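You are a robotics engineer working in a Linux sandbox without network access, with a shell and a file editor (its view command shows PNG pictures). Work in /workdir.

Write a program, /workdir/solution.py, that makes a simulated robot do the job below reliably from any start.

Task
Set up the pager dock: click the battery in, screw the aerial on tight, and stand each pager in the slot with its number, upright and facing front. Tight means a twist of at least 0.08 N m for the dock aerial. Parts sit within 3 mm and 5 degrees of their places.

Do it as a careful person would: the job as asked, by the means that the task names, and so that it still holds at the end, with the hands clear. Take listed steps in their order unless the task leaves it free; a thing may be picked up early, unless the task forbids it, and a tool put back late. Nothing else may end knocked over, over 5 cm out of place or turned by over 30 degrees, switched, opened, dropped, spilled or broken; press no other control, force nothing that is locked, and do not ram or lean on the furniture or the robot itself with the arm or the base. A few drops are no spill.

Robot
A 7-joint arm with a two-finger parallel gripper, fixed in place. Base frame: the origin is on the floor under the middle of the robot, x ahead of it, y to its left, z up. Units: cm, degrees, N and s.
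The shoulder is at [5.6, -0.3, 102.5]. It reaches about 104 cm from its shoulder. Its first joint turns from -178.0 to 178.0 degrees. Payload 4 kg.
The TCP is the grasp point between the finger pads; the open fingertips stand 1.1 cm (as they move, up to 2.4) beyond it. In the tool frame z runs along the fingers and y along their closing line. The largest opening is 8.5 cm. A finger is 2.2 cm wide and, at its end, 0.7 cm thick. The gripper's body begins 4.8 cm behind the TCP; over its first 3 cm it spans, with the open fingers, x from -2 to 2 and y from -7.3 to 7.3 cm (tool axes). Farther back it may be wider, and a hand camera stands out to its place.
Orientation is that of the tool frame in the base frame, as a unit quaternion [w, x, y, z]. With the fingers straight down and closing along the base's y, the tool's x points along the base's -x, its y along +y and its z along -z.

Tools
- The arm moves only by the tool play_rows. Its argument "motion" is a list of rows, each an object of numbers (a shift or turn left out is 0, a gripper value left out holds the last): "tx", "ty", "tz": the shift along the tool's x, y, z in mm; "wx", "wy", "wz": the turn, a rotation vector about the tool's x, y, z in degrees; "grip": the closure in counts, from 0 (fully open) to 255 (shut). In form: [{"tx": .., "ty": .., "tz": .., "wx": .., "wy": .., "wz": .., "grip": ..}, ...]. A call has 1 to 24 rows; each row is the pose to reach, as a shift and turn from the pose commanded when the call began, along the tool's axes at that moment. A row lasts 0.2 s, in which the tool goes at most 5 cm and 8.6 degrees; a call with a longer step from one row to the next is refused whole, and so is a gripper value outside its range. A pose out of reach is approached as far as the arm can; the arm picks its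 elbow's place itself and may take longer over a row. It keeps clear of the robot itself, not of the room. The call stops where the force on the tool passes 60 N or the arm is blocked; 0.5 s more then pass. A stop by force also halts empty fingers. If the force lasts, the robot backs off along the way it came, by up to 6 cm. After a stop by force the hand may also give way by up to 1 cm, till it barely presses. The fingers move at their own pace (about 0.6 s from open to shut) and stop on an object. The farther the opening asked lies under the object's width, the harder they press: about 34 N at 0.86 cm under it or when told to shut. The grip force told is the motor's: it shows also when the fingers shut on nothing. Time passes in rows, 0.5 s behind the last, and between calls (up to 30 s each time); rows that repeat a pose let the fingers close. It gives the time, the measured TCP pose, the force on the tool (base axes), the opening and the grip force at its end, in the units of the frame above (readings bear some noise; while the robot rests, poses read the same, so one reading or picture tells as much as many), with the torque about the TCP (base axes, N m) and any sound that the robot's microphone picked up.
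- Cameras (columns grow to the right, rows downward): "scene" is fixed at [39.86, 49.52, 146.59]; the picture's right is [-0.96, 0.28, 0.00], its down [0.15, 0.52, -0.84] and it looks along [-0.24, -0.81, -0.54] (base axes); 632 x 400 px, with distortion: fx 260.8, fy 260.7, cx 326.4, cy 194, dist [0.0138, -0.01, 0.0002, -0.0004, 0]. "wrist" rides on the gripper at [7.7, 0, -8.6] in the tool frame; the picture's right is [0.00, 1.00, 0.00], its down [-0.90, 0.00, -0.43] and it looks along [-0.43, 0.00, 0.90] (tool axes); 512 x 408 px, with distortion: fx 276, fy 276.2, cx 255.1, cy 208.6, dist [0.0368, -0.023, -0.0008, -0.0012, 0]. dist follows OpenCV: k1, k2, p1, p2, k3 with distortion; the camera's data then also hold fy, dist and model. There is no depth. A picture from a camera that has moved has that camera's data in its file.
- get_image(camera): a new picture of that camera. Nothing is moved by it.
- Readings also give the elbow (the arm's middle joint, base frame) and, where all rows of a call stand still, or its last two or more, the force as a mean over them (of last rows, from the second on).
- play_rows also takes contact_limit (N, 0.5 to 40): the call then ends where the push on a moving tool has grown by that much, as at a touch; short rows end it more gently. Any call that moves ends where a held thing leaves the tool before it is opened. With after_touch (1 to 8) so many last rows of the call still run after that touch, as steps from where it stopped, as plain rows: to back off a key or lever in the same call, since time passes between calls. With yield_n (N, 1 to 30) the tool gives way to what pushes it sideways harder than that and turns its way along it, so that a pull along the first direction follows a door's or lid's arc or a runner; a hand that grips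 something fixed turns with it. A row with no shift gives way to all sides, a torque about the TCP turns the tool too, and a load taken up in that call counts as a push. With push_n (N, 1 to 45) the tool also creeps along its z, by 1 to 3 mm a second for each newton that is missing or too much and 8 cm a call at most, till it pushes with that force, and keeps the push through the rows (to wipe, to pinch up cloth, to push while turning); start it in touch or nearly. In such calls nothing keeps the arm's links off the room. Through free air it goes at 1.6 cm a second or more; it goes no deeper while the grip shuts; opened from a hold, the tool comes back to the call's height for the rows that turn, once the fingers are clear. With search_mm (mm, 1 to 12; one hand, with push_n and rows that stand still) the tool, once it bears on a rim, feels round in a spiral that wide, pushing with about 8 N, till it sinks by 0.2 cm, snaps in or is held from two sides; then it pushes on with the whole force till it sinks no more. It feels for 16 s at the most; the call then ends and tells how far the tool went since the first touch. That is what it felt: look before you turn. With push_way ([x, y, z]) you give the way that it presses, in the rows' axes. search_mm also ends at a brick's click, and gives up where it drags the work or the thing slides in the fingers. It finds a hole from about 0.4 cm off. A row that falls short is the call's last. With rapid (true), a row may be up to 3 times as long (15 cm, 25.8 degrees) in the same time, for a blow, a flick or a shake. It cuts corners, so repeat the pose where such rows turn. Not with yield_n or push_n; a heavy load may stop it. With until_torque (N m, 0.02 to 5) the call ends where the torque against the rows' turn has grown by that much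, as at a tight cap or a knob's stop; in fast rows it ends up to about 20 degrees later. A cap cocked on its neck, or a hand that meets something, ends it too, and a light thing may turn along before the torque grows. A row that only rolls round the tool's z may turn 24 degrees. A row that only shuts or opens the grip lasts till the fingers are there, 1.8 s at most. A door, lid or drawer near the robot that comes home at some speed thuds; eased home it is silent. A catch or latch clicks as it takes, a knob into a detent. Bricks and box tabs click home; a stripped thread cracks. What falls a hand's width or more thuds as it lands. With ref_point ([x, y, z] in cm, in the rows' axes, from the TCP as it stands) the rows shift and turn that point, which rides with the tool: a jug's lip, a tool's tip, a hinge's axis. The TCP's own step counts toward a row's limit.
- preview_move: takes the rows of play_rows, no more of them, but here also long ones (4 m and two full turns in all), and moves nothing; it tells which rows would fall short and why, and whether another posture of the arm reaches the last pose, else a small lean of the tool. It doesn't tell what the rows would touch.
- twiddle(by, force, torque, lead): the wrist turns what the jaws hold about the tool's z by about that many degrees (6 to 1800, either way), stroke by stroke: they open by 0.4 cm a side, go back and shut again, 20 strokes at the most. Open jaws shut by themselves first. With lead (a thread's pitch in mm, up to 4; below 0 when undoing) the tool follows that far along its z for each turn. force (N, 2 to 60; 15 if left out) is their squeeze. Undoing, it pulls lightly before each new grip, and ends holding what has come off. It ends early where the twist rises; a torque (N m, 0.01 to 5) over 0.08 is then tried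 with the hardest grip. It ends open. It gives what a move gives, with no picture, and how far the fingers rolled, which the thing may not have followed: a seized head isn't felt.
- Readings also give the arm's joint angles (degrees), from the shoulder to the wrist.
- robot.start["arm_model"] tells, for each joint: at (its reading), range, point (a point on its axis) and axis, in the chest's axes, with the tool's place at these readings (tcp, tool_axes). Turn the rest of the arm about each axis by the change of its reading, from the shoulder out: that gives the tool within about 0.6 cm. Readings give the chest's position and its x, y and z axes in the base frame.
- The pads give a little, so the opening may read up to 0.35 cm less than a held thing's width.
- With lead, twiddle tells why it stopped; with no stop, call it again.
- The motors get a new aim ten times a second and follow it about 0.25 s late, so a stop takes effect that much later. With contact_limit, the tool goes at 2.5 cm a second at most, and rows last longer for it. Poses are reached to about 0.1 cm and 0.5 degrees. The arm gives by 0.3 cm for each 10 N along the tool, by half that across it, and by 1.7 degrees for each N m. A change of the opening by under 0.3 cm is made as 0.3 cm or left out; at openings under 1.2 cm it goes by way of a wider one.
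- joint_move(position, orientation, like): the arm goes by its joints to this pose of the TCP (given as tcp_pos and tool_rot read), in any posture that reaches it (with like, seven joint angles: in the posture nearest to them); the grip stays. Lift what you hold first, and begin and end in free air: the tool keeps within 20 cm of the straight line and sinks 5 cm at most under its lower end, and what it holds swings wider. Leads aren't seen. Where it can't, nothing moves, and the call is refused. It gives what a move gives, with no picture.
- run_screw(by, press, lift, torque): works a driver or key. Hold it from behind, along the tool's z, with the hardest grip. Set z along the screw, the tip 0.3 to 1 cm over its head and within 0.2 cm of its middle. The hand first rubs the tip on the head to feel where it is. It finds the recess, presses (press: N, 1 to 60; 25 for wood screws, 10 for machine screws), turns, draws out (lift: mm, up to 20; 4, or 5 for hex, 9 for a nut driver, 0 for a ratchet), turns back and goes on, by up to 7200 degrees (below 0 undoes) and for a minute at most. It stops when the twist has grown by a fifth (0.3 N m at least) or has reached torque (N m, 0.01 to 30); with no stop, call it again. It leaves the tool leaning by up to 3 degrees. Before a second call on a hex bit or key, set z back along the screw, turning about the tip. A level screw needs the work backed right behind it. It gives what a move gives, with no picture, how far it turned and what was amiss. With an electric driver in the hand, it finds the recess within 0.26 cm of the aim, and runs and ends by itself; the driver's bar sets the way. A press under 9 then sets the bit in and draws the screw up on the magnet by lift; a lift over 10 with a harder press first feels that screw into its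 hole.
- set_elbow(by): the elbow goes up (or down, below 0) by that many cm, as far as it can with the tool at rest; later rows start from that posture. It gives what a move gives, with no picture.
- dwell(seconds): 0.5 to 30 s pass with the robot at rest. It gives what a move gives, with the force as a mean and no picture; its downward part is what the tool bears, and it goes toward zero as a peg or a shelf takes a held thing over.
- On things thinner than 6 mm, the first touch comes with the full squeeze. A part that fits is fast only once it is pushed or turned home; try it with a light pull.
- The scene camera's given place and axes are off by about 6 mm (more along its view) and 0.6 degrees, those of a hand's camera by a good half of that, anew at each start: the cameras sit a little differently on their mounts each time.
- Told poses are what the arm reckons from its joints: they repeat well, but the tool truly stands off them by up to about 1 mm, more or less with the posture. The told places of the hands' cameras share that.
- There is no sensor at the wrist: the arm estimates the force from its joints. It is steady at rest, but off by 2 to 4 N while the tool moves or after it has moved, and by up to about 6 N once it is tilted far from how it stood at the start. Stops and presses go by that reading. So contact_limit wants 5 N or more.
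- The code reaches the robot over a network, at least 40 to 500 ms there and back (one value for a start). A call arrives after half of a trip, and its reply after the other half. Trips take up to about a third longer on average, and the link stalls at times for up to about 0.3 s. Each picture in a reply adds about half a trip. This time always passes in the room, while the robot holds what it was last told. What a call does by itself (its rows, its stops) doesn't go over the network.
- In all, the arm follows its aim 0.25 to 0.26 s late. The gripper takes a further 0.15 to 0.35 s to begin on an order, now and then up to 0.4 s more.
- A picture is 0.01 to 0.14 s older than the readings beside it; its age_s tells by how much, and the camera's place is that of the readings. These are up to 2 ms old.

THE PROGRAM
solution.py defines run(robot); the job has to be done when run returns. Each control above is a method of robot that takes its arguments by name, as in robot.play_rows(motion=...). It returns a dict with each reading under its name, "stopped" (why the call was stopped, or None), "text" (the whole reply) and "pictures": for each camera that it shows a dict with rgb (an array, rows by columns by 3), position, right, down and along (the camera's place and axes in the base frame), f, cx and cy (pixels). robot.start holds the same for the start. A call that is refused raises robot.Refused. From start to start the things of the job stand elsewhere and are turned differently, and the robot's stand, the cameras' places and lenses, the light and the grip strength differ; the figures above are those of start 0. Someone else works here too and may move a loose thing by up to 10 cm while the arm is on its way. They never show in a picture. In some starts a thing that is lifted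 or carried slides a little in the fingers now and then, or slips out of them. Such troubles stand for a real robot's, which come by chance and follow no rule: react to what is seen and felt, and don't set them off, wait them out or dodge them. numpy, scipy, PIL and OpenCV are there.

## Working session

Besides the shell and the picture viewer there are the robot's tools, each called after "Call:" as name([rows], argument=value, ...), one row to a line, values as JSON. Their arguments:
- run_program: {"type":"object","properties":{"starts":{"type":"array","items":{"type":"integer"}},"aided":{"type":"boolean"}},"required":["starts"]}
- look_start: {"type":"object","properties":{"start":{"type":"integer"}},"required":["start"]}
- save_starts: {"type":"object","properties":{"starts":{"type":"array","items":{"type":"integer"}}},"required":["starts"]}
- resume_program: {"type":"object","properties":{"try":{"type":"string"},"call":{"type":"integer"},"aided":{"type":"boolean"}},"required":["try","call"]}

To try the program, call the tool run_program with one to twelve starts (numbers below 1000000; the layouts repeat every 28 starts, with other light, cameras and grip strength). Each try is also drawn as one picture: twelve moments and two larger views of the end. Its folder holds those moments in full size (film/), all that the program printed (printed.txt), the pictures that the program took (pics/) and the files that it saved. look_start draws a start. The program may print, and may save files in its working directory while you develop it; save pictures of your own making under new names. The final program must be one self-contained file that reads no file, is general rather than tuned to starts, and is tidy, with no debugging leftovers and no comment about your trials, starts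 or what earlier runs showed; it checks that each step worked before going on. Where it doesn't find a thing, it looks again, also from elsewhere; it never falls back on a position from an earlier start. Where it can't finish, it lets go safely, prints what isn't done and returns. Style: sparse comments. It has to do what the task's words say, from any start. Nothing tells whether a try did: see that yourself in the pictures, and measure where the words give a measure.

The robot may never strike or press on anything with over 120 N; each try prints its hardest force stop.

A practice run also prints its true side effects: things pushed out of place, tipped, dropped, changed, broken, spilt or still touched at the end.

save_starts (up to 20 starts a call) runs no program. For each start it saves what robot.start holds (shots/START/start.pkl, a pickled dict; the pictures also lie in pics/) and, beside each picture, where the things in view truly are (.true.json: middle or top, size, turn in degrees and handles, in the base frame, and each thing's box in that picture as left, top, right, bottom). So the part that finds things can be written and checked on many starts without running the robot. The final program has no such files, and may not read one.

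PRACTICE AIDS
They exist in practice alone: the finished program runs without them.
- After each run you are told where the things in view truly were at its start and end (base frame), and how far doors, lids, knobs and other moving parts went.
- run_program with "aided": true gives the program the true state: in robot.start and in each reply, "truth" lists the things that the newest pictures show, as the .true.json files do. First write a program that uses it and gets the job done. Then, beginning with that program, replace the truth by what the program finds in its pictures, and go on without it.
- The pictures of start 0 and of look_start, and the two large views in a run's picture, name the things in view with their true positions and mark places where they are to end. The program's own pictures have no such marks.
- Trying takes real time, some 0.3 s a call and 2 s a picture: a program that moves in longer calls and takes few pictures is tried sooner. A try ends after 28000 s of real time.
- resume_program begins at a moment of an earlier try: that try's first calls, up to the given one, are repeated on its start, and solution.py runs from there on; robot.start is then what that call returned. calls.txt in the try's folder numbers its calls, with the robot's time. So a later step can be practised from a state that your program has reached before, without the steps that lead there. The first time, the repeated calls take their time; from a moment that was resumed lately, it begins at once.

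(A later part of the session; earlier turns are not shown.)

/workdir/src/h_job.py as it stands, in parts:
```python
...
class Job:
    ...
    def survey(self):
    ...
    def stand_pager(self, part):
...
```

```bash
cd /workdir && cat src/g_world.py
```

```text
# ---------------------------------------------------------------- what is known of the table

Grasp = namedtuple("Grasp", "G width cost final")  # G: the tool's pose in the part's frame
SPARE = 1.3  # how much wider than a part the fingers open
AMPLE = 3.0


def pinches(frame, width, level, spots, leans, cost=0.0, final=lambda lean: False):
    """Grasps that close along the frame's x and come from its +z side, the fingertips down to the level."""
    grasps = []
    for (k, y), lean, flip in itertools.product(enumerate(spots), leans, (0, 180)):
        corner = 1.1 * np.sin(np.radians(lean))
        tips = frame @ shift(0, y - corner, level + abs(corner)) @ turn(x=-lean) @ HAND_DOWN @ turn(z=flip)
        grasps.append(Grasp(tips @ shift(z=-tip_reach(width)), width, cost + 0.3 * k + abs(lean) / 40, final(lean)))
    return grasps


class Part:
    def __init__(self, name, boxes, grasps, rests, seats):
        self.name, self.boxes, self.grasps, self.rests, self.seats = name, boxes, grasps, rests, seats
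        self.points = skin(boxes, 0.75)
        self.T, self.seated = None, False


def pager(number):
    over, slot = turn(y=180), shift(*SLOTS[number], PLATE_TOP + 4.6) @ turn(x=90)
    grasps = pinches(np.eye(4), 4.5, -0.55, (1.5, 3.0, 0.2), (25, 30, 35, 40, 45, 55), final=lambda lean: True)
    grasps += pinches(np.eye(4), 4.5, -0.55, (0, 2.5, -2.5), (0, 15, -15, -30, -45))
    grasps += pinches(over, 4.5, -0.55, (1.5, 3.0, -2), (0, 20, -20, 30, 40, 50, 60))
    grasps += [g for s in (90, -90) for g in pinches(turn(y=s), 1.5, -0.3, (2.0,), (0, 30, 45, 60), 1.0)]
    part = Part(f"pager {number}", PAGER_BOXES, grasps, [shift(z=0.75), shift(z=0.75) @ over, shift(z=4.6) @ turn(x=90)], [slot])
    part.number = number
    return part


def battery():
    grasps = []
    for yaw, width in ((0, 5.5), (90, 3.5)):
        grasps += pinches(turn(z=yaw), width, -0.2, (0,), (0, 12, -12, 22, -22), final=lambda lean: True)
        for side in (0, 180):
            grasps += pinches(turn(x=side) @ turn(z=yaw), width, -0.8, (0,), (0, 30, -30, 45, -45, 60, -60), 0.2)
    rests = [shift(z=1.1), shift(z=1.75) @ turn(x=90), shift(z=1.75) @ turn(x=-90)]
    return Part("battery", BATTERY_BOXES, grasps, rests, [shift(*BAY, PLATE_TOP + 1.2)])


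def aerial():
    spins = [turn(z=a) for a in range(0, 360, 30)]
    grasps = [g for R in spins[:6] for g in pinches(R, 2.2, 0.35, (0,), (0, 15, -15, 30, -30, 45, -45), final=lambda lean: True)]
    grasps += pinches(turn(x=90), 2.2, -0.8, (1.8, 1.2), (0, -20, 25, 35, 45, 55, 65))
    return Part("aerial", AERIAL_BOXES, grasps, [np.eye(4), AERIAL_LYING], [shift(*STUD, 3.0) @ R for R in spins])


@functools.lru_cache(None)
def hand_points(width):
    """Points on the hand and the wrist, and the margin that each is to keep."""
    wrist = [box((-4.5, 4.5), (-4.5, 4.5), (-36, -16))]
    groups = ((finger_boxes(width), 0.6, 0.1), (knuckle_boxes(width), 1.1, 0.25), (HAND_BODY, 1.3, 0.5), (wrist, 2.3, 0.8))
    points = [skin(boxes, step) for boxes, step, _ in groups]
    points[-1][:, :2] = 4.6 * unit(points[-1][:, :2])
    margins = np.repeat([g[2] for g in groups], [len(p) for p in points])
    points = np.concatenate(points)
    outer = box_distance(points, [b for g in groups for b in g[0]]) > -0.05
    return points[outer], margins[outer]


class World:
    def __init__(self, unknown_below):
        self.unknown_below, self.table, self.dock, self.clutter, self.top = unknown_below, None, None, None, None
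        self.battery, self.aerial = battery(), aerial()
        self.pagers = {n: pager(n) for n in SLOTS}
        self.parts = [self.battery, self.aerial, *self.pagers.values()]

    def solids(self, *skip):
        groups = [placed(p.T, p.boxes) for p in self.parts if p.T is not None and p not in skip]
        return groups + ([placed(self.dock, DOCK_BOXES)] if self.dock is not None else [])

    def boxes(self, *skip):
        return [b for group in self.solids(*skip) for b in group]

    def map_clutter(self, points):
        """Whatever stands above the table counts as solid down to it."""
        size = (140, 140, 48)
        self.corner = np.r_[self.dock[:2, 3] - 70, self.table]
        points = points[box_distance(points, self.boxes()) > 1.2]
        if len(points):
            points = points[cKDTree(points).query_ball_point(points, 1.0, return_length=True) >= 12]
        cells = np.round(points - self.corner).astype(int)
        cells = cells[((cells >= 0) & (cells < size)).all(1)]
        height = np.zeros(size[:2])
        np.maximum.at(height, (cells[:, 0], cells[:, 1]), cells[:, 2] + 1)
        height[0, 0] = 1
        self.clutter = ndimage.distance_transform_edt(np.arange(size[2]) >= height[..., None]).astype(np.float32)
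        self.unknown_below = -np.inf

    def distance(self, X, *skip):
        """From points to the nearest thing on the table."""
        flat = X.reshape(-1, 3)
        d = np.minimum(flat[:, 2] - self.unknown_below, 3 * AMPLE)
        if self.clutter is not None:
            d = np.minimum(d, ndimage.map_coordinates(self.clutter, (flat - self.corner).T, order=1, mode="nearest") - 1.2)
        for boxes in self.solids(*skip):
            reach = np.linalg.norm(boxes[0][1]) + 2 * AMPLE + 2
            near = np.flatnonzero(((flat - boxes[0][0][:3, 3]) ** 2).sum(1) < reach ** 2)
            d[near] = np.minimum(d[near], box_distance(flat[near], boxes))
        return d.reshape(X.shape[:-1])

    def room(self, poses, width, *skip, load=None):
        """The clearance that the hand, with its load of points, has to spare at each pose."""
        points, margins = hand_points(round(width, 1))
        if load is not None:
            points, margins = np.r_[points, load], np.r_[margins, np.zeros(len(load))]
        X = apply(np.reshape(poses, (-1, 4, 4)), points)
        spare = self.distance(X, *skip) - margins
        if self.table is not None:
            above = X[..., 2] - self.table - margins
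            spare = np.minimum(spare, np.where((margins > 0.2) | (above < 0), above, AMPLE))
        return spare.min(1)


class Planner:
    """Chooses grasps, and resting places on the way where one grasp won't do."""
    HOVER = 7.0

    def __init__(self, world, kin):
        self.world, self.kin = world, kin

    def strain(self, poses):
        """How awkward each pose is for the arm (inf: out of reach, or a link meets something)."""
        q, cost = self.kin.postures(poses)
        best = cost.argmin(1)
        rows = np.arange(len(best))
        links = self.kin.links(q[rows, best])[1]
        return np.where(self.world.distance(links[:, 4:16]).min(1) > 6, cost[rows, best], np.inf)

    def rate(self, part, T, grasps):
        """The cost of coming down on, or leaving, the part at T with each grasp."""
        poses = np.array([T @ g.G for g in grasps]).reshape(-1, 4, 4)
        cost = np.where(poses[:, 2, 2] < -0.25, 0.0, np.inf)
        live = np.flatnonzero(np.isfinite(cost))
        if len(live):
            cost[live] = np.maximum(self.strain(poses[live]), self.strain(raised(poses[live], self.HOVER)))
        for width in {g.width for g in grasps}:
            for opening, h in ((width + SPARE, 0), (width, 0), (width + SPARE, 2), (width + SPARE, 4.5), (width + SPARE, self.HOVER)):
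                live = [i for i, g in enumerate(grasps) if g.width == width and cost[i] < 6]
                if live:
                    room = self.world.room(raised(poses[live], h), opening, part)
                    cost[live] += np.where(room > 0, np.maximum(0, 1 - room / 0.8) * 0.7, np.inf)
        return np.where(cost < 6, cost, np.inf)

    def spots(self, part, rest):
        """Free places where the part can rest on the table, the handiest first."""
        world = self.world
        low, high = world.top.min(0), world.top.max(0)
        xy = [p for p in itertools.product(np.arange(low[0], high[0], 3.0), np.arange(low[1], high[1], 3.0))
              if cv2.pointPolygonTest(world.top, p, True) > 2]
        facing = heading(world.dock[:3, 0])
        poses = np.array([shift(*p, world.table) @ turn(z=facing + a) @ rest for p in xy for a in range(0, 360, 30)])
        X = apply(poses, skin(part.boxes, 2.3))
        room = world.distance(X, part).min(1)
        outside = -np.array([min(cv2.pointPolygonTest(world.top, tuple(p), True) for p in x[::3, :2]) for x in X])
        effort = np.array([np.dot(apart(part.T, S), (0.03, 0.004)) for S in poses]) + np.maximum(0, 1 - room / 4)
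        return [(effort[i], poses[i]) for i in np.argsort(effort) if room[i] > 1.5 and outside[i] < 0.5]

    def next_move(self, part):
        """The grasp to take now, and the part's next pose: in its seat (True) or on the table (False)."""
        grasps, bias = part.grasps, np.array([g.cost for g in part.grasps])
        here = self.rate(part, part.T, grasps) + bias
        finals = [i for i, g in enumerate(grasps) if g.final]
        seats = [self.world.dock @ S for S in part.seats]
        there = np.full((len(seats), len(grasps)), np.inf)
        there[:, finals] = [self.rate(part, S, [grasps[i] for i in finals]) for S in seats]
        k, i = np.unravel_index((here + there).argmin(), there.shape)
        direct = here[i] + there[k, i]
        if direct < 5.5:
            return grasps[i], seats[k], True
        there = there.min(0) + bias
        if not np.isfinite(here).any() or not np.isfinite(there).any():
            raise Trouble(f"no room for the hand at the {part.name} or its place")
        last = [j for j in np.argsort(there)[:12] if np.isfinite(there[j])]
        best = (direct + 2, grasps[i], seats[k], True)
        for rest in part.rests:
            def fitting(order):
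                return [j for j in order if (rest @ grasps[j].G)[2, 2] < -0.35][:12]

            first, then = fitting(np.argsort(here)[:np.isfinite(here).sum()]), fitting(last)
            hits = 0
            for effort, S in self.spots(part, rest)[:400] if first and then else ():
                onward = (self.rate(part, S, [grasps[j] for j in then]) + there[then]).min()
                if np.isfinite(onward):
                    cost = self.rate(part, S, [grasps[j] for j in first]) + here[first] + onward + effort
                    best = min(best, (cost.min(), grasps[first[cost.argmin()]], S, False), key=lambda b: b[0])
                    hits += np.isfinite(cost.min())
                if hits >= 25:
                    break
            if hits:
                break
        if not np.isfinite(best[0]):
            raise Trouble(f"found no way to turn the {part.name} for its place")
        return best[1:]
```

```bash
cd /workdir && cat src/h_job.py
```

```text
# ---------------------------------------------------------------- the job

CAMERA_DOWN = turn(x=180)  # looking down, the picture's top towards +y


class Job:
    def __init__(self, robot):
        self.arm = Arm(robot)
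        self.world = World(self.arm.T[2, 3] - 3)
        self.plan = Planner(self.world, self.arm.kin)
        self.held, self.hold = None, None

    # ------------------------------------------------------------ moving about

    def room(self, poses):
        load = None if self.held is None else apply(inv(self.hold), self.held.points)
        room = self.world.room(poses, self.arm.width, self.held, load=load)
        if self.world.table is not None:
            points = hand_points(round(self.arm.width, 1))[0] if load is None else load
            room = np.minimum(room, apply(np.reshape(poses, (-1, 4, 4)), points)[..., 2].min(1) - self.world.table)
        return room

    def clear(self, A, B, least):
        return self.room([A] + route_poses([A, B], 1.0, 3.0)).min() >= least

    def travel(self, target, then=None):
        """Goes to the target over whatever is in the way; False if there is no way."""
        arm = self.arm
        low, ends = min(arm.T[2, 3], target[2, 3]), np.minimum(self.room([arm.T, target]), 0) - 0.1
        if ends[1] < -0.3:
            return False
        routes = []
        for h in (0, 2, 4, 7, 10, 14, 19, 25, 32):
            A, B = [raised(T, max(0, low + h - T[2, 3])) for T in (arm.T, target)]
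            if not (self.clear(arm.T, A, ends[0] - 0.3) and self.clear(B, target, ends[1])):
                break
            routes.append((A, B))
            if self.clear(A, B, 1.0):
                if arm.reaches([A, B, target] + ([] if then is None else [then])) and arm.glide(A, B, target):
                    return self.ease_elbow()
                if apart(arm.T, A)[0] > h + 1:
                    return False
                break
        for h in (0, 5, 10, 16, 24, 32):
            A, B = [raised(T, max(0, low + h - T[2, 3])) for T in (arm.T, target)]
            if self.room([B])[0] > 2.5 and self.clear(B, target, ends[1]) and self.clear(arm.T, A, ends[0] - 0.3):
                if self.room([A])[0] > 2.5 and arm.glide(A) and self.change_posture(B, target if then is None else then):
                    return arm.glide(target)
        return False

    def change_posture(self, T, onward):
        arm = self.arm
        (q, _), cost = arm.kin.postures(np.array([T, onward]))
        cost = cost.sum(0) + np.abs(q - arm.q).max(1) / 200
        for i in np.argsort(cost)[:min(6, np.isfinite(cost).sum())]:
            poses, links = arm.kin.links(np.linspace(arm.q, q[i], 60))
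            sink = min(arm.T[2, 3], T[2, 3]) - poses[:, 2, 3].min()
            if sink < 4.5 and self.room(poses).min() > 2 and self.world.distance(links[:, 4:]).min() > 6:
                if arm.swing_to(T, q[i]):
                    return True
        return False

    def ease_elbow(self):
        if abs(self.arm.q[2]) > 45:
            self.arm.note(self.arm.robot.set_elbow(by=12))
        return True

    def look_at(self, spot, distance, yaw=0, tilt=10):
        """A picture of the spot from about that distance and side, or None."""
        facing = heading(self.world.dock[:3, 0])
        options = sorted(itertools.product((0, 4, 9, 15), (0, 25, -25, 55, -55), (0, -12, 12, -25)),
                         key=lambda o: o[0] / 4 + abs(o[1]) / 30 + abs(o[2]) / 15)
        poses = np.array([shift(*spot) @ turn(z=facing + yaw + a) @ turn(x=tilt + b) @ shift(z=distance + d) @ turn(x=-10)
                          @ CAMERA_DOWN @ inv(self.arm.lens) for d, a, b in options])
        usable = (self.plan.strain(poses) < 2) & (self.room(poses) > 2)
        for T in poses[usable][:4]:
            if self.travel(T):
                return self.arm.look()
        return None

    # ------------------------------------------------------------ getting to know the table

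    def find_dock(self):
        arm, world = self.arm, self.world
        seen = [T[:3, 3] for T, _ in find_pagers(View(arm.robot.start["pictures"]["wrist"]))]
        bearing = heading((np.mean(seen, 0) if seen else arm.T[:3, 3]) - arm.kin.shoulder)
        height = max(arm.T[2, 3] + 4, np.median(seen, 0)[2] + 35) if seen else arm.T[2, 3] + 13
        for side, lean in itertools.product((0, -25, 25, -55, 55, -90, 90), (35, 20)):
            T = shift(*arm.kin.shoulder[:2], height) @ turn(z=bearing + side - 90) @ shift(y=42) @ turn(x=lean) @ HAND_DOWN
            if not self.travel(T):
                continue
            view = arm.look()
            seen += [T[:3, 3] for T, _ in find_pagers(view)]
            dock = find_dock(view, np.median(seen, 0)[2] - 0.75) if seen else None
            if dock is not None:
                world.dock, world.table = dock, dock[2, 3]
                return view
        raise Trouble("the dock isn't to be seen")

    def sweep(self):
        """Pairs of pictures, a step apart, from high above the dock and both its sides."""
        pairs = []
        for x in sorted((-20, -3, 12), key=lambda x: np.linalg.norm(apply(self.world.dock, (x, 0, 0)) - self.arm.T[:3, 3])):
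            T = self.world.dock @ shift(x, -6, 43) @ CAMERA_DOWN @ inv(self.arm.lens)
            if self.travel(T):
                first = self.arm.look()
                if self.arm.glide(self.arm.T @ shift(y=4.5)):
                    pairs.append((first, self.arm.look()))
        return pairs

    def recalibrate(self, views):
        arm, world = self.arm, self.world
        mount, dock, share = calibrate(views, world.dock, arm.mount)
        if share < 0.4:
            raise Trouble("the pictures of the dock don't agree")
        arm.mount, world.dock, world.table = mount, dock, dock[2, 3]
        for view in views:
            view.cam = view.told @ mount

    def survey(self):
        world = self.world
        views = [self.find_dock()]
        pairs = self.sweep()
        views += [view for pair in pairs for view in pair]
        self.recalibrate(views)
        self.sort_pagers(views)
        world.battery.T = find_battery(views, world.table, world.boxes())
        world.aerial.T = find_aerial(views, world.table, world.boxes())
        world.map_clutter(np.concatenate([standing_points(a, b, world.table, world.boxes()) for a, b in pairs]))
        world.top = cv2.convexHull(np.float32(skin(world.boxes(), 20)[:, :2]))[:, 0]
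        middle = apply(world.dock, (0, 0, 3))
        close = [self.look_at(middle, 23, yaw, tilt) for yaw, tilt in ((40, 15), (0, -10), (-40, 15))]
        self.recalibrate(views + [view for view in close if view])
        self.sort_pagers(views)

    def sort_pagers(self, views):
        """Gives each pager whose label shows its pose."""
        world, groups = self.world, []
        for view in views:
            for T, digits in find_pagers(view, world.table):
                group = next((g for g in groups if apart(g[0][0], T)[0] < 2), None)
                if group is None:
                    groups.append(group := [])
                group.append((T, digits))
        if not groups:
            return
        scores = np.array([np.mean([digits for _, digits in g], 0) for g in groups])
        for i, n in zip(*linear_sum_assignment(-scores)):
            T = max(groups[i], key=lambda f: f[0][2, 2])[0]
            world.pagers[n + 1].T = refine(views, PAGER_FACE, T)[0]

    # ------------------------------------------------------------ handling

    def refit(self, part, view):
        world = self.world
        others = world.boxes(part)
        T = part.T
        if part is world.aerial:
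            return refine([view], aerial_shape, T, (1, 1, 0, 0, 0, 5 * (T[2, 2] < 0.5)), (8, 5, 3, 2), others)
        return refine([view], BATTERY if part is world.battery else PAGER_FACE, T, FLAT, (8, 5, 3, 2), others)

    def lower(self, target, force=6, step=0.25):
        return self.arm.glide(target, step=step, contact_limit=force)

    def pick(self, part, grasp):
        arm = self.arm
        if not self.travel(raised(part.T @ grasp.G, Planner.HOVER), part.T @ grasp.G):
            raise Trouble(f"no way to the {part.name}")
        arm.grip(grasp.width + SPARE)
        for h in (2.2, 0):
            T, share = self.refit(part, arm.look())
            print(part.name, "refit", np.round(offset(part.T, T)[[0, 1, 5]], 2), round(share, 2), end="; ")
            if share < 0.5:
                arm.glide(raised(arm.T, 5))
                self.sort_pagers([self.look_at(part.T[:3, 3], 28)])
                return self.pick(part, grasp)
            part.T = T if h else part.T
            if not self.lower(raised(part.T @ grasp.G, h), 8, 0.5 if h else 0.2):
                raise Trouble(f"the fingers met something at the {part.name}")
        T = part.T
        arm.look()
        arm.grip(0)
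        print("grip", arm.width, np.round(grasp.G[:3, 2], 2))
        self.held, self.hold = part, inv(T) @ arm.T
        arm.glide(raised(arm.T, 4), step=1)
        arm.look()

    def let_go(self, width, rise=Planner.HOVER):
        arm = self.arm
        self.held.T, self.held = arm.T @ inv(self.hold), None
        arm.grip(width + SPARE)
        arm.glide(raised(arm.T, rise), step=1)

    def put_down(self, part, grasp, S):
        target = S @ self.hold
        if not self.travel(raised(target, 3), target):
            raise Trouble(f"no way to put the {part.name} down")
        self.arm.look()
        self.lower(raised(target, -0.1), step=0.2)
        self.let_go(grasp.width)

    def fetch(self, part):
        """Takes the part so that it can go into its seat."""
        for _ in range(4):
            grasp, S, final = self.plan.next_move(part)
            self.pick(part, grasp)
            if final:
                return grasp, S
            self.put_down(part, grasp, S)
        raise Trouble(f"couldn't get hold of the {part.name} the right way")

    def offer(self, S, height):
        target = S @ self.hold
        if not self.travel(raised(target, height + 2), target):
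            raise Trouble(f"no way to the place of the {self.held.name}")
        self.arm.glide(raised(target, height), step=1)
        self.arm.look()
        return target

    def show(self, what):
        print(what, np.round(apply(inv(self.world.dock), (self.arm.T @ inv(self.hold))[:3, 3]), 2), (self.arm.reply["stopped"] or "")[:20],
              [l for l in self.arm.reply["text"].split("\n") if "heard" in l])

    def seat_battery(self):
        arm, part = self.arm, self.world.battery
        grasp, S = self.fetch(part)
        target = self.offer(S, 1.3)
        self.lower(raised(target, -0.3), step=0.1)
        self.show("battery down")
        arm.press(30, 3)
        self.show("battery pushed")
        self.let_go(grasp.width)
        arm.look()

    def screw_aerial(self):
        arm, part = self.arm, self.world.aerial
        grasp, S = self.fetch(part)
        target = self.offer(S, 1.5)
        self.lower(raised(target, -1), step=0.1)
        self.show("aerial down")
        arm.look()
        seat = arm.T
        def at(a, z):
            return raised(shift(*seat[:3, 3]) @ turn(z=a) @ shift(*-seat[:3, 3]) @ seat, z)
        log = []
        for k in range(21):
            z = -min(0.025 * k, 0.4)
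            arm.grip(3.0)
            arm.glide(at(45, z), swing=8)
            arm.grip(1.9 if k < 19 else 0)
            for a in (15, -15, -45):
                arm.glide(at(a, z), swing=8)
                log.append(arm.reply["torque"][2])
                if "heard" in arm.reply["text"]:
                    self.show("heard")
        print(np.round(np.mean(np.reshape(log, (-1, 3)), 1), 2))
        self.let_go(grasp.width)
        self.world.dock = refine([arm.look()], DOCK, self.world.dock, FLAT, (8, 5, 3, 2), self.world.boxes()[:-5])[0]

    def stand_pager(self, part):
        arm = self.arm
        grasp, S = self.fetch(part)
        target = self.offer(S, 2.8)
        self.lower(raised(target, -0.2), step=0.13)
        self.show(part.name)
        arm.look()
        self.let_go(grasp.width)
        arm.look()


def run(robot):
    job = Job(robot)
    job.survey()
    job.seat_battery()
    job.screw_aerial()
    job.world.dock = refine([job.look_at(apply(job.world.dock, (0, 0, 3)), 25)], DOCK, job.world.dock, FLAT, (8, 5, 3, 2), job.world.boxes()[:-5])[0]
    for n in (4, 8, 3, 7, 2, 6, 1, 5):
        job.stand_pager(job.world.pagers[n])
```

```bash
cd /workdir && cat dev/lib.py dev/tail.py dev/mk.sh dev/show.py dev/stands.py dev/plan_all.py dev/mont.py; ls runs shots
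```

```text
import pickle,glob,sys,time
from PIL import Image
for f in sorted(glob.glob('/workdir/src/[a-z]_*.py')): exec(compile(open(f).read(),f,'exec'))
def reading_pose(l):
    q=l['tool_rot']; return pose(Rotation.from_quat(q[1:]+q[:1]).as_matrix(),l['tcp_pos'])
NOM=pose(Rotation.from_matrix([[0,-.9033,-.429],[1,0,0],[0,-.429,.9033]]).as_matrix(),(7.7,0,-8.7))
def load(run):
    d=pickle.load(open(f'/workdir/runs/{run}/shots.pkl','rb'))
    st,S=d if isinstance(d,tuple) else (None,d[7:17])
    V=[];tr={}
    for tag,cam,r,l in S:
        if cam!='wrist': continue
        T=View(r['pictures'][cam]).told@inv(NOM); w=l['width']
        v=View(r['pictures'][cam],blockers=placed(T,[(B,h+.25) for B,h in finger_boxes(w)+knuckle_boxes(w)+HAND_BODY[:1]])); v.tool=T; v.tag=tag; v.width=w; V.append(v)
        for t in r.get('truth',[]): tr[t['name']]=t
    return st,V,tr
def draw(view,items,sc=2,gam=.7):
    im=cv2.resize((255*(view.rgb/255.)**gam).astype(np.uint8),None,fx=sc,fy=sc,interpolation=cv2.INTER_CUBIC)
    for uv,col in items:
        for p in uv: cv2.circle(im,tuple(np.round(((p+.5)*sc-.5)*4).astype(int)),3,col,-1,cv2.LINE_AA,2)
    return im
def save(ims,name='/tmp/a.png',cols=2):
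    h=max(i.shape[0] for i in ims);w=max(i.shape[1] for i in ims)
    M=np.zeros((h*((len(ims)+cols-1)//cols),w*cols,3),np.uint8)
    for k,i in enumerate(ims): M[(k//cols)*h:(k//cols)*h+i.shape[0],(k%cols)*w:(k%cols)*w+i.shape[1]]=i
    Image.fromarray(M).save(name)
RUNS=['005_start8','006_start1','006_start2','006_start7','006_start14','006_start15']
NUM=dict(one=1,two=2,three=3,four=4,five=5,six=6,seven=7,eight=8)
def calibrated():
    cal=pickle.load(open('/workdir/dev/cal2.pkl','rb'))
    for k,run in enumerate(RUNS):
        st,V,tr=load(run)
        for w in V: w.cam=w.told@nudge(cal[k][4:])
        yield run,st,V,tr,90.9+cal[k][2]
import os,json
def log_of(run):
    d=glob.glob(f'/workdir/runs/{run}*')[0] if not os.path.isdir(f'/workdir/runs/{run}') else f'/workdir/runs/{run}'
    st,L=pickle.load(open(d+'/log.pkl','rb'))
    for c,p in st['pictures'].items(): p['rgb']=np.array(Image.open(f'{d}/pics/000_{c}.png').convert('RGB'))
    fs=sorted(f for f in glob.glob(d+'/pics/*.png') if '/000_' not in f); k=0
    for n,a,r,stack,state in L:
        for c,p in r.get('pictures',{}).items():
            p['file']=fs[k]; p['rgb']=np.array(Image.open(fs[k]).convert('RGB')); k+=1
    return st,L
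def views_of(run,final=True):
    st,L=log_of(run); V=[]
    S=[e for e in L if e[0]=='get_image' and 'wrist' in e[2].get('pictures',{})]
    for n,a,r,stack,s in S:
        p=r['pictures']['wrist']; v=View(p,(S[-1][4] if final else s)['mount']); v.tool=v.told@inv(s['lens']); w=s['width']
        v.blockers=placed(v.tool,[(B,h+.25) for B,h in finger_boxes(w)+knuckle_boxes(w)+HAND_BODY[:1]])
        v.state,v.stack,v.file,v.truth=s,stack,p['file'],{t['name']:t for t in r.get('truth',[])}; V.append(v)
    return V
class Replay:
    class Refused(Exception): pass
    class End(BaseException): pass
    def __init__(s,run): s.start,s.L=log_of(run); s.k=0
    def __getattr__(s,n):
        def f(**k):
            if s.k>=len(s.L) or s.L[s.k][0]!=n: raise s.End(f'call {s.k+1}: {n}')
            r=s.L[s.k][2]; s.k+=1
            if 'refused' in r: raise s.Refused(r['refused'])
            return r
        return f
def clutter_map(w,sc=6):
    ax=np.arange(-45,45,1/sc); ay=np.arange(35,-30,-1/sc)
    X=apply(w.dock,np.stack([*np.meshgrid(ax,ay),np.zeros((len(ay),len(ax)))],-1))-w.corner
    H=(w.clutter==0).sum(2)[np.round(X[...,0]).astype(int).clip(0,139),np.round(X[...,1]).astype(int).clip(0,139)]
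    im=cv2.applyColorMap(np.uint8(np.clip(H*9,0,255)),cv2.COLORMAP_TURBO)[...,::-1].copy()
    f=lambda X:np.int32((apply(inv(w.dock),X)[:,:2]*[1,-1]+[45,35])*sc)
    for B,h in w.boxes(): cv2.polylines(im,[cv2.convexHull(f(skin([(B,h)],50)))],True,(255,255,255))
    return im
def survey_world(run):
    V=views_of(run); sv=[v for v in V if 'survey' in v.stack]; s=[v for v in V if 'survey' not in v.stack]; s=(s[0] if s else V[-1]).state
    sw=[v for v in sv if 'sweep' in v.stack]
    w=World(0); w.dock,w.table=s['dock'],s['table']
    for p in w.parts: p.T=s['parts'][p.name]
    return w,sv,list(zip(sw[::2],sw[1::2]))

# ---- dev recorder
import pickle as _p, sys as _s, time as _t, traceback as _tb
class _Rec:
    def __init__(s,r): s._r=r; s.start=r.start; s.Refused=r.Refused; s.log=[]
    def __getattr__(s,n):
        def f(**k):
            st=[x.name for x in _tb.extract_stack()[:-1]]; st=st[len(st)-st[::-1].index('run'):] if 'run' in st else st[-4:]
            try: r=getattr(s._r,n)(**k)
            except s.Refused as e: s.log.append((n,k,{'refused':str(e)},st,None)); raise
            c=dict(r); c['pictures']={a:{x:y for x,y in p.items() if x!='rgb'} for a,p in r.get('pictures',{}).items()}
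            j=_JOB[0] if _JOB else None
            state=j and n=='get_image' and dict(mount=j.arm.mount,lens=j.arm.lens,dock=j.world.dock,table=j.world.table,held=j.held and j.held.name,hold=j.hold,width=j.arm.width,parts={p.name:p.T for p in j.world.parts})
            s.log.append((n,k,c,st,state)); return r
        return f
_JOB=[]; _init=Job.__init__
def _i(s,r): _init(s,r); _JOB.append(s)
Job.__init__=_i
_run=run
def run(robot):
    r=_Rec(robot); t=_t.process_time()
    try: _run(r)
    except Exception: print(_tb.format_exc()[-600:])
    finally:
        st=dict(robot.start); st['pictures']={a:{x:y for x,y in p.items() if x!='rgb'} for a,p in st['pictures'].items()}
        _p.dump((st,r.log),open('log.pkl','wb')); print('cpu',round(_t.process_time()-t))
#!/bin/sh
cd /workdir; cat src/[a-z]_*.py "$@" > solution.py; python -m py_compile solution.py && rm -rf __pycache__
exec(open('/workdir/dev/lib.py').read())
st,L=log_of(sys.argv[1]); a,b=(int(x) for x in sys.argv[2:4]) if len(sys.argv)>3 else (1,9999)
D=None
for e in L:
    if e[4] and e[4]['dock'] is not None: D=e[4]['dock']
for k,(n,arg,r,stack,s) in enumerate(L,1):
    if not a<=k<=b: continue
    if 'refused' in r: print(k,n,'REFUSED',r['refused'][:100]); continue
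    tag='/'.join(stack[1:][-3:])
    if 'tcp_pos' in r:
        T=inv(D)@reading_pose(r); opt={x:y for x,y in arg.items() if x not in('motion','position','orientation','like')}
        extra=[l[:60] for l in r['text'].split('\n') if l.startswith(('heard','stopped','row'))]
        print(k,f"{r['t']:.0f}s",tag,n[:5],len(arg.get('motion',[])),*opt.values(),'p',*np.round(T[:3,3],2),'F',*np.round(np.array(r['wrist_force'])@D[:3,:3],1),'Mz',r['torque'][2],'w',r['width'],*(['q',*np.int32(r['joint angles'])] if len(sys.argv)>4 else []),*extra)
    elif n=='preview_move':
        if r.get('would fall short'): print(k,'preview',r['text'][:150])
    else: print(k,tag,os.path.basename(next(iter(r['pictures'].values()))['file']))
exec(open('/workdir/dev/lib.py').read())
def truth_of(s):
    th={}
    for c in ('scene','wrist'):
        for t in json.load(open(f'/workdir/shots/{s}/pics/000_{c}.true.json'))['things']: th[t['name']]=t
    return th
KNOWN={10:(50.5,29.0,-90),11:(49.1,-29.3,-135),12:(42.1,-36.4,-135)}
def dock_of(s):
    th=truth_of(s); d=th.get('pager dock')
    if d: return shift(*d['centre'][:2],90.9)@turn(z=d['yaw'])
    if s in KNOWN: return shift(*KNOWN[s][:2],90.9)@turn(z=KNOWN[s][2])
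    yaw=180 if s==4 else -135
    c=np.mean([th[f'number {n} pager']['centre'] for n in 'three eight one four seven'.split()],0)
    return shift(*c[:2],90.9)@turn(z=yaw)@shift(-2.7,18,0)
exec(open('/workdir/dev/stands.py').read())
if not os.path.exists('/workdir/dev/clutter.pkl'):
    w,sv,pairs=survey_world('014_start25'); P=np.concatenate([standing_points(a,b,w.table,w.boxes()) for a,b in pairs])
    pickle.dump(apply(inv(w.dock),P[box_distance(P,w.boxes())>1.2]),open('/workdir/dev/clutter.pkl','wb'))
CL=pickle.load(open('/workdir/dev/clutter.pkl','rb'))
def true_world(s,rng=None):
    th=truth_of(s); st=pickle.load(open(f'/workdir/shots/{s}/start.pkl','rb')); w=World(0); w.dock=dock_of(s); w.table=90.9
    for n,k in NUM.items():
        t=th.get(f'number {n} pager')
        if t: w.pagers[k].T=shift(*t['centre'][:2],91.65)@turn(z=t['yaw'])
    t=th.get('dock battery'); w.battery.T=shift(*t['centre'][:2],92.0)@turn(z=t['yaw']) if t else w.dock@shift(16,8,1.1)
    t=th.get('dock aerial')
    if t is None: w.aerial.T=w.dock@shift(-21,-4,0)
    elif t['tilt']<30: w.aerial.T=shift(*t['centre'][:2],90.9)
    else: w.aerial.T=shift(*t['centre'][:2],90.9)@turn(z=t['yaw'] if rng is None else rng.uniform(0,360))@shift(y=-3.5)@AERIAL_LYING
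    w.map_clutter(apply(w.dock,CL)); w.top=cv2.convexHull(np.float32(skin(w.boxes(),20)[:,:2]))[:,0]
    return w,Planner(w,Kinematics(st))
def lean(T): return int(round(np.degrees(np.arccos(-T[2,2]))))
def solve(w,pl,p):
    out=''
    for k in range(4):
        try: g,S,fin=pl.next_move(p)
        except Trouble as e: out+=' !!'+str(e)[:12]; p.T=w.dock@p.seats[0]; return out
        out+=f"{lean(p.T@g.G)}>{lean(S@g.G)}"+('' if fin else '@%d,%d '%tuple(apply(inv(w.dock),S[:3,3])[:2])); p.T=S
        if fin: return out
    return out+' !!loop'
if __name__=='__main__':
  for s in [int(x) for x in sys.argv[1:]] or range(28):
    t=time.time(); w,pl=true_world(s); o=[]
    for p in [w.battery,w.aerial]+[w.pagers[n] for n in (4,8,3,7,2,6,1,5)]:
        if p.T is not None: o.append(p.name[-1 if 'pager' in p.name else 0]+':'+solve(w,pl,p))
    print(s,' '.join(o),f'{time.time()-t:.0f}s',flush=True)
import sys
from PIL import Image
out,cols,sc=sys.argv[1],int(sys.argv[2]),float(sys.argv[3]);fs=sys.argv[4:]
ims=[Image.open(f).convert('RGB') for f in fs]
w=int(max(i.width for i in ims)*sc);h=int(max(i.height for i in ims)*sc)
M=Image.new('RGB',(w*cols,h*((len(ims)+cols-1)//cols)))
for k,i in enumerate(ims): M.paste(i.resize((int(i.width*sc),int(i.height*sc)),Image.LANCZOS),((k%cols)*w,(k//cols)*h))
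M.save(out)
runs:
002_start1
004_start8
005_start8
006_start1
006_start10
006_start14
006_start15
006_start2
006_start7
007_start10
007_start11
008_start0
008_start12
009_start0
010_start25
011_start25
012_start25
013_start25
014_start25

shots:
0
1
10
11
12
13
14
15
16
17
18
19
2
20
21
22
23
24
25
26
27
3
4
5
6
7
8
9
```

View /workdir/start0/pics/000_scene.png

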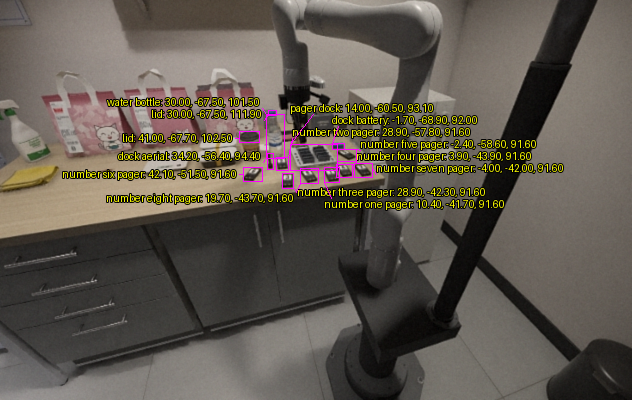

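```bash
cd /workdir && sed -i 's/np.arccos(-T\[2,2\])/np.arccos(np.clip(-T[2,2],-1,1))/' dev/plan_all.py && cat > dev/x5.py <<'EOF'

def run(robot):
    job = Job(robot)
    job.survey()
    for n in (4, 8, 3, 7, 2, 6, 1, 5):
        try:
            job.stand_pager(job.world.pagers[n])
        except Trouble as e:
            print(e)
EOF
dev/mk.sh dev/x5.py dev/tail.py
```

```text
(no output)
```

Call:
run_program(starts=[25], aided=true)

```text
start 25: the program ran to its end; ended at 518 s after 314 calls; force stops 0; side effects: none; picture: runs/015_start25/film.png
truly, at the start (base frame, cm): number six pager middle [53.8, -6.0, 91.6], turned -164.0 degrees; number three pager middle [42.4, -10.3, 91.6], turned -129.0 degrees; number eight pager middle [35.5, -16.8, 91.6], turned -136.0 degrees; number one pager middle [29.7, -20.9, 91.6], turned -134.0 degrees; number four pager middle [26.8, -27.8, 91.6], turned -139.0 degrees; number seven pager middle [19.2, -32.1, 91.6], turned -133.0 degrees; number two pager middle [53.5, -19.9, 91.6], turned -136.0 degrees; number five pager middle [27.6, -42.0, 91.6], turned -140.0 degrees; dock battery middle [38.5, -50.7, 92.0], turned -58.0 degrees; dock aerial middle [57.7, -16.5, 94.4], turned -117.0 degrees; lid middle [61.9, -26.5, 111.9], turned -135.0 degrees; pager dock middle [45.6, -32.9, 93.1], turned -135.0 degrees; water bottle middle [61.9, -26.5, 101.5], turned -135.0 degrees; lid middle [69.8, -18.8, 102.5], turned -135.0 degrees; takeaway cup middle [69.7, -18.7, 96.5], turned -135.0 degrees
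truly, at the end (base frame, cm): number six pager middle [40.0, -32.3, 97.7], turned -135.0 degrees; number three pager middle [47.4, -29.6, 97.7], turned -135.0 degrees; number eight pager middle [44.8, -37.0, 97.7], turned -135.0 degrees; number one pager middle [42.6, -24.7, 97.7], turned -135.0 degrees; number four pager middle [49.9, -32.0, 97.7], turned -135.0 degrees; number seven pager middle [42.4, -34.7, 97.7], turned -135.0 degrees; number two pager middle [45.0, -27.1, 97.7], turned -135.0 degrees; number five pager middle [33.1, -26.9, 93.9], turned -141.0 degrees; dock battery middle [38.5, -50.7, 92.0], turned -58.0 degrees; dock aerial middle [57.7, -16.5, 94.4], turned -117.0 degrees; pager dock middle [45.6, -32.8, 93.1], turned -135.0 degrees; lid middle [61.9, -26.5, 111.9], turned -135.0 degrees; water bottle middle [61.9, -26.5, 101.5], turned -135.0 degrees; rubber stamp middle [59.4, -41.0, 94.8], turned -135.0 degrees; lid middle [69.8, -18.8, 102.5], turned -135.0 degrees; takeaway cup middle [69.7, -18.7, 96.5], turned -135.0 degrees
truly, parts that move: microwave door turns from 0 (shut) to 100 (open) degrees: 0 at the start, 0 to 0 on the way, 0 at the end; power slider slides from 0 (shut) to 12 (open) mm: 12 at the start, 12 to 12 on the way, 12 at the end
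pager 4 refit [-0.04 -0.07  0.35] 1.0; pager 4 refit [ 0.01 -0.04 -0.03] 1.0; grip 4.52 [ 0.   -0.42 -0.91]
pager 4 [-3.54  2.47  6.89]  []
pager 8 refit [ 0.04 -0.09 -0.19] 1.0; pager 8 refit [-0.02 -0.02 -0.2 ] 1.0; grip 4.52 [ 0.   -0.5  -0.87]
pager 8 [3.63 2.42 6.79]  []
pager 3 refit [ 0.05 -0.07 -0.38] 1.0; pager 3 refit [ 0.   -0.02 -0.01] 1.0; grip 4.49 [ 0.   -0.5  -0.87]
pager 3 [-3.61 -0.96  6.8 ]  []
pager 7 refit [ 0.11 -0.32  4.74] 0.2; pager 7 refit [-0.01 -0.   -0.43] 0.93; pager 7 refit [ 0.03 -0.02  0.17] 0.97; grip 4.49 [ 0.    0.26 -0.97]
pager 7 refit [-0.1  -0.01 -0.6 ] 0.33; pager 7 refit [-0.05 -0.08 -0.11] 1.0; pager 7 refit [ 0.01 -0.02  0.12] 1.0; grip 4.49 [ 0.   -0.57 -0.82]
pager 7 [ 3.62 -0.9   9.54] stopped in row 4: th []
pager 2 refit [ 0.05  0.04 -0.03] 1.0; pager 2 refit [ 0.    0.02 -0.07] 0.97; grip 4.49 [ 0.    0.26 -0.97]
pager 2 refit [-0.04 -0.24  0.44] 0.98; pager 2 refit [-0.01 -0.03 -0.  ] 0.86; grip 4.49 [ 0.   -0.82 -0.57]
pager 2 [-3.54 -4.42  8.42] stopped in row 12: t []
pager 6 refit [ 0.07 -0.03  0.1 ] 1.0; pager 6 refit [-0.02  0.01 -0.13] 0.96; grip 4.49 [ 0.  0. -1.]
pager 6 refit [ 0.03 -0.11  0.09] 1.0; pager 6 refit [-0.02 -0.09 -0.15] 0.88; grip 4.49 [ 0.   -0.64 -0.77]
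pager 6 [ 3.63 -4.38  6.77] stopped in row 24: t []
pager 1 refit [-0.07 -0.04 -0.14] 1.0; pager 1 refit [ 0.01 -0.01  0.  ] 0.95; grip 4.49 [ 0.  0. -1.]
pager 1 refit [-0.07 -0.15 -0.17] 0.95; pager 1 refit [0.02 0.01 0.26] 0.87; grip 4.49 [ 0.   -0.82 -0.57]
pager 1 [-3.58 -7.75  6.75]  []
pager 5 refit [ 0.04 -0.04 -0.23] 0.94; pager 5 refit [ 0.01 -0.    0.12] 0.97; grip 4.49 [ 0.  0. -1.]
pager 5 refit [-0.09 -0.05  0.15] 0.88; pager 5 refit [ 0.07 -0.03 -0.33] 0.63; grip 4.49 [ 0.   -0.82 -0.57]
pager 5 [ 3.61 -7.72  9.05] stopped in row 9: th []
cpu 31
```

View /workdir/runs/015_start25/film.png

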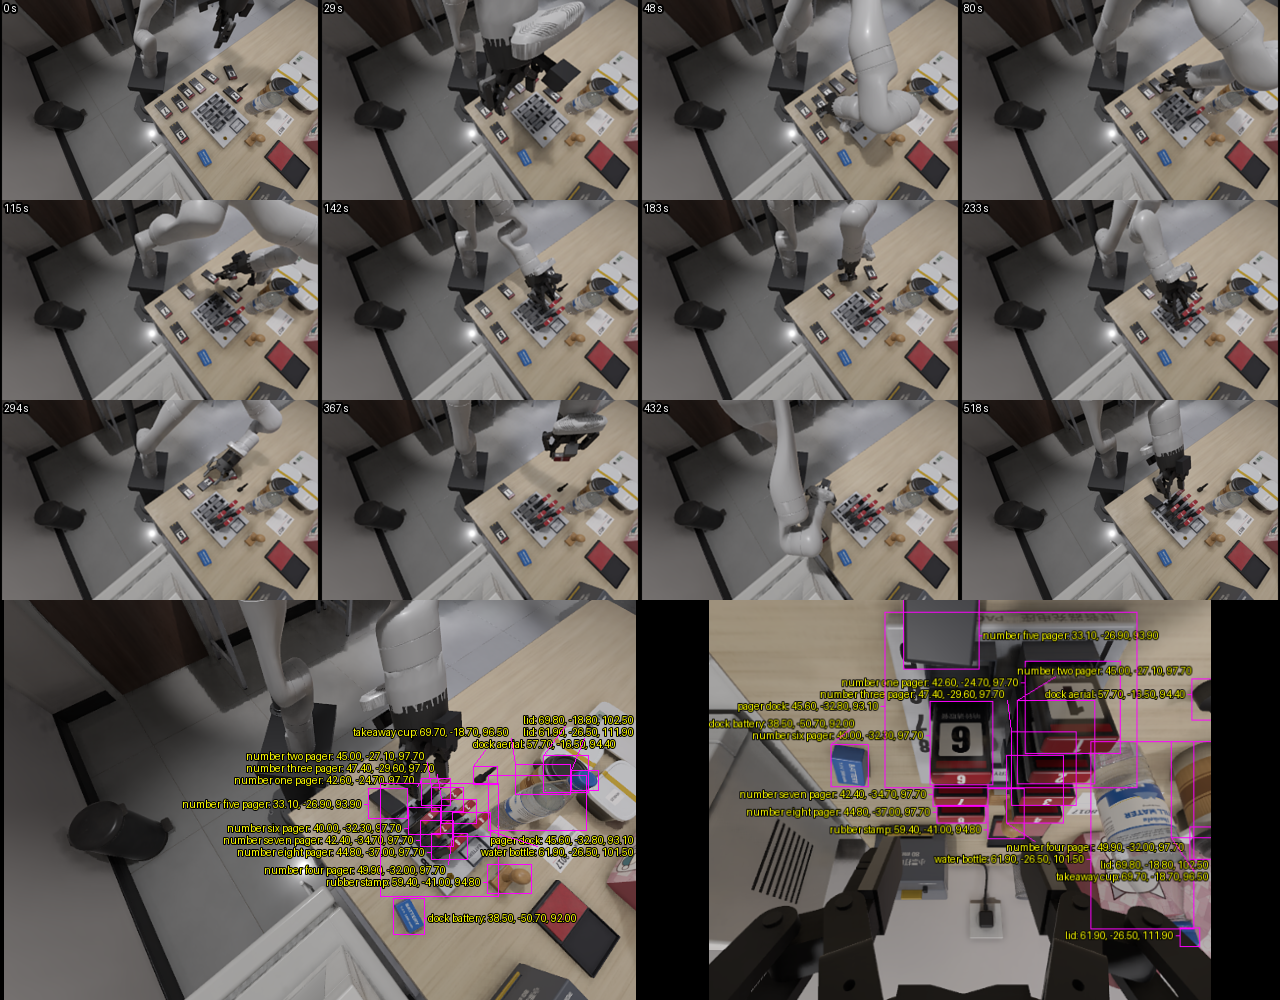

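```bash
cd /workdir && python dev/show.py 015 25 400 | grep -v "travel/glide\|preview" | grep -i "stand_pager/lower\|offer\|stand_pager/look\|pick/look\|put_down/look\|heard\|stopped" | cut -c1-170 | head -90
```

```text
33 fetch/pick/look 039_wrist.png
35 fetch/pick/look 042_wrist.png
37 fetch/pick/look 044_wrist.png
40 fetch/pick/look 048_wrist.png
43 64s offer/glide/<genexpr> play_ 2 p -3.66 0.52 13.08 F 1.4 -2.5 -0.4 Mz 0.31 w 4.52
44 offer/look 053_wrist.png
53 fetch/pick/look 064_wrist.png
55 fetch/pick/look 066_wrist.png
57 fetch/pick/look 069_wrist.png
60 fetch/pick/look 072_wrist.png
63 99s offer/travel/ease_elbow set_e 0 12 p 3.64 0.58 15.15 F 1.2 -3.6 -1.1 Mz 0.21 w 4.52
64 100s offer/glide/<genexpr> play_ 2 p 3.62 0.52 13.11 F -0.6 -2.5 0.5 Mz 0.02 w 4.52
65 offer/look 078_wrist.png
75 fetch/pick/look 090_wrist.png
77 fetch/pick/look 092_wrist.png
79 fetch/pick/look 095_wrist.png
82 fetch/pick/look 098_wrist.png
85 135s offer/travel/ease_elbow set_e 0 12 p -3.55 -2.93 15.18 F 0.5 -3.5 -0.6 Mz 0.12 w 4.49
86 137s offer/glide/<genexpr> play_ 3 p -3.6 -2.91 13.13 F 1.5 -4.6 0.1 Mz 0.33 w 4.49
87 offer/look 104_wrist.png
97 fetch/pick/look 116_wrist.png
102 pick/look_at/look 122_wrist.png
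107 pick/pick/look 127_wrist.png
109 pick/pick/look 129_wrist.png
111 pick/pick/look 132_wrist.png
114 pick/pick/look 135_wrist.png
118 fetch/put_down/look 139_wrist.png
119 187s lower/glide/<genexpr> play_ 16 6 p -10.51 -18.72 3.52 F -1.0 -3.3 0.3 Mz -0.02 w 4.49 stopped in row 14: the force on the tool changed by as much 
127 fetch/pick/look 150_wrist.png
131 pick/look_at/look 154_wrist.png
135 pick/pick/look 159_wrist.png
137 pick/pick/look 161_wrist.png
139 pick/pick/look 163_wrist.png
142 pick/pick/look 166_wrist.png
145 236s offer/travel/ease_elbow set_e 0 12 p 3.58 -2.88 13.64 F 1.2 -4.0 -3.0 Mz 0.17 w 4.49
146 237s offer/glide/<genexpr> play_ 2 p 3.58 -2.86 11.62 F 0.4 -5.7 -1.5 Mz 0.19 w 4.49
147 offer/look 172_wrist.png
148 239s lower/glide/<genexpr> play_ 23 6 p 3.6 -2.79 11.59 F -1.0 -5.5 0.3 Mz -0.07 w 4.49 stopped in row 4: the force on the tool changed by as much a
157 fetch/pick/look 183_wrist.png
159 fetch/pick/look 185_wrist.png
161 fetch/pick/look 187_wrist.png
164 fetch/pick/look 190_wrist.png
167 fetch/put_down/look 194_wrist.png
177 fetch/pick/look 205_wrist.png
179 fetch/pick/look 208_wrist.png
181 fetch/pick/look 210_wrist.png
184 fetch/pick/look 213_wrist.png
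188 308s offer/travel/ease_elbow set_e 0 12 p -3.63 -5.9 13.99 F 0.7 -2.5 0.4 Mz 0.07 w 4.49
189 309s offer/glide/<genexpr> play_ 2 p -3.64 -6.01 12.03 F -0.9 -1.6 0.8 Mz 0.11 w 4.49
190 offer/look 219_wrist.png
191 312s lower/glide/<genexpr> play_ 24 6 p -3.59 -5.98 10.86 F 0.8 -3.3 -0.5 Mz 0.1 w 4.49 stopped in row 12: the force on the tool changed by as much 
201 fetch/pick/look 232_wrist.png
203 fetch/pick/look 234_wrist.png
205 fetch/pick/look 236_wrist.png
208 fetch/pick/look 239_wrist.png
211 fetch/put_down/look 242_wrist.png
218 fetch/pick/look 250_wrist.png
220 fetch/pick/look 252_wrist.png
222 fetch/pick/look 254_wrist.png
225 fetch/pick/look 257_wrist.png
229 376s offer/glide/<genexpr> play_ 2 p 3.58 -6.21 11.82 F 1.0 -3.1 -0.9 Mz 0.19 w 4.49
230 offer/look 263_wrist.png
231 382s lower/glide/<genexpr> play_ 24 6 p 3.59 -6.17 8.97 F 3.7 -2.6 0.7 Mz 0.46 w 4.49 stopped in row 24: the force on the tool changed by as much 
239 fetch/pick/look 273_wrist.png
241 fetch/pick/look 275_wrist.png
243 fetch/pick/look 277_wrist.png
246 fetch/pick/look 280_wrist.png
249 fetch/put_down/look 283_wrist.png
257 fetch/pick/look 292_wrist.png
259 fetch/pick/look 294_wrist.png
261 fetch/pick/look 296_wrist.png
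264 fetch/pick/look 300_wrist.png
267 438s offer/glide/<genexpr> play_ 2 p -3.68 -9.37 11.93 F 0.4 -2.7 1.0 Mz 0.31 w 4.49
268 offer/look 304_wrist.png
280 fetch/pick/look 317_wrist.png
282 fetch/pick/look 319_wrist.png
284 fetch/pick/look 321_wrist.png
287 fetch/pick/look 324_wrist.png
290 fetch/put_down/look 327_wrist.png
291 483s lower/glide/<genexpr> play_ 16 6 p 8.31 -16.51 2.88 F -1.4 -2.0 -0.7 Mz 0.13 w 4.49 stopped in row 16: the force on the tool changed by as much 
298 fetch/pick/look 336_wrist.png
300 fetch/pick/look 338_wrist.png
302 fetch/pick/look 340_wrist.png
305 fetch/pick/look 343_wrist.png
308 511s offer/glide/<genexpr> play_ 3 p 3.55 -9.32 13.48 F 1.8 -2.4 0.7 Mz 0.42 w 4.49
309 offer/look 347_wrist.png
310 514s lower/glide/<genexpr> play_ 24 6 p 3.58 -9.29 12.88 F 1.6 -1.1 1.1 Mz 0.26 w 4.49 stopped in row 9: the force on the tool changed by as much a
```

```bash
cd /workdir/runs/015_start25/pics && python ../../../dev/mont.py /tmp/a.png 3 1 039_wrist.png 044_wrist.png 048_wrist.png 053_wrist.png 104_wrist.png 116_wrist.png 166_wrist.png 172_wrist.png 213_wrist.png 219_wrist.png 304_wrist.png 347_wrist.png
```

```text
(no output)
```

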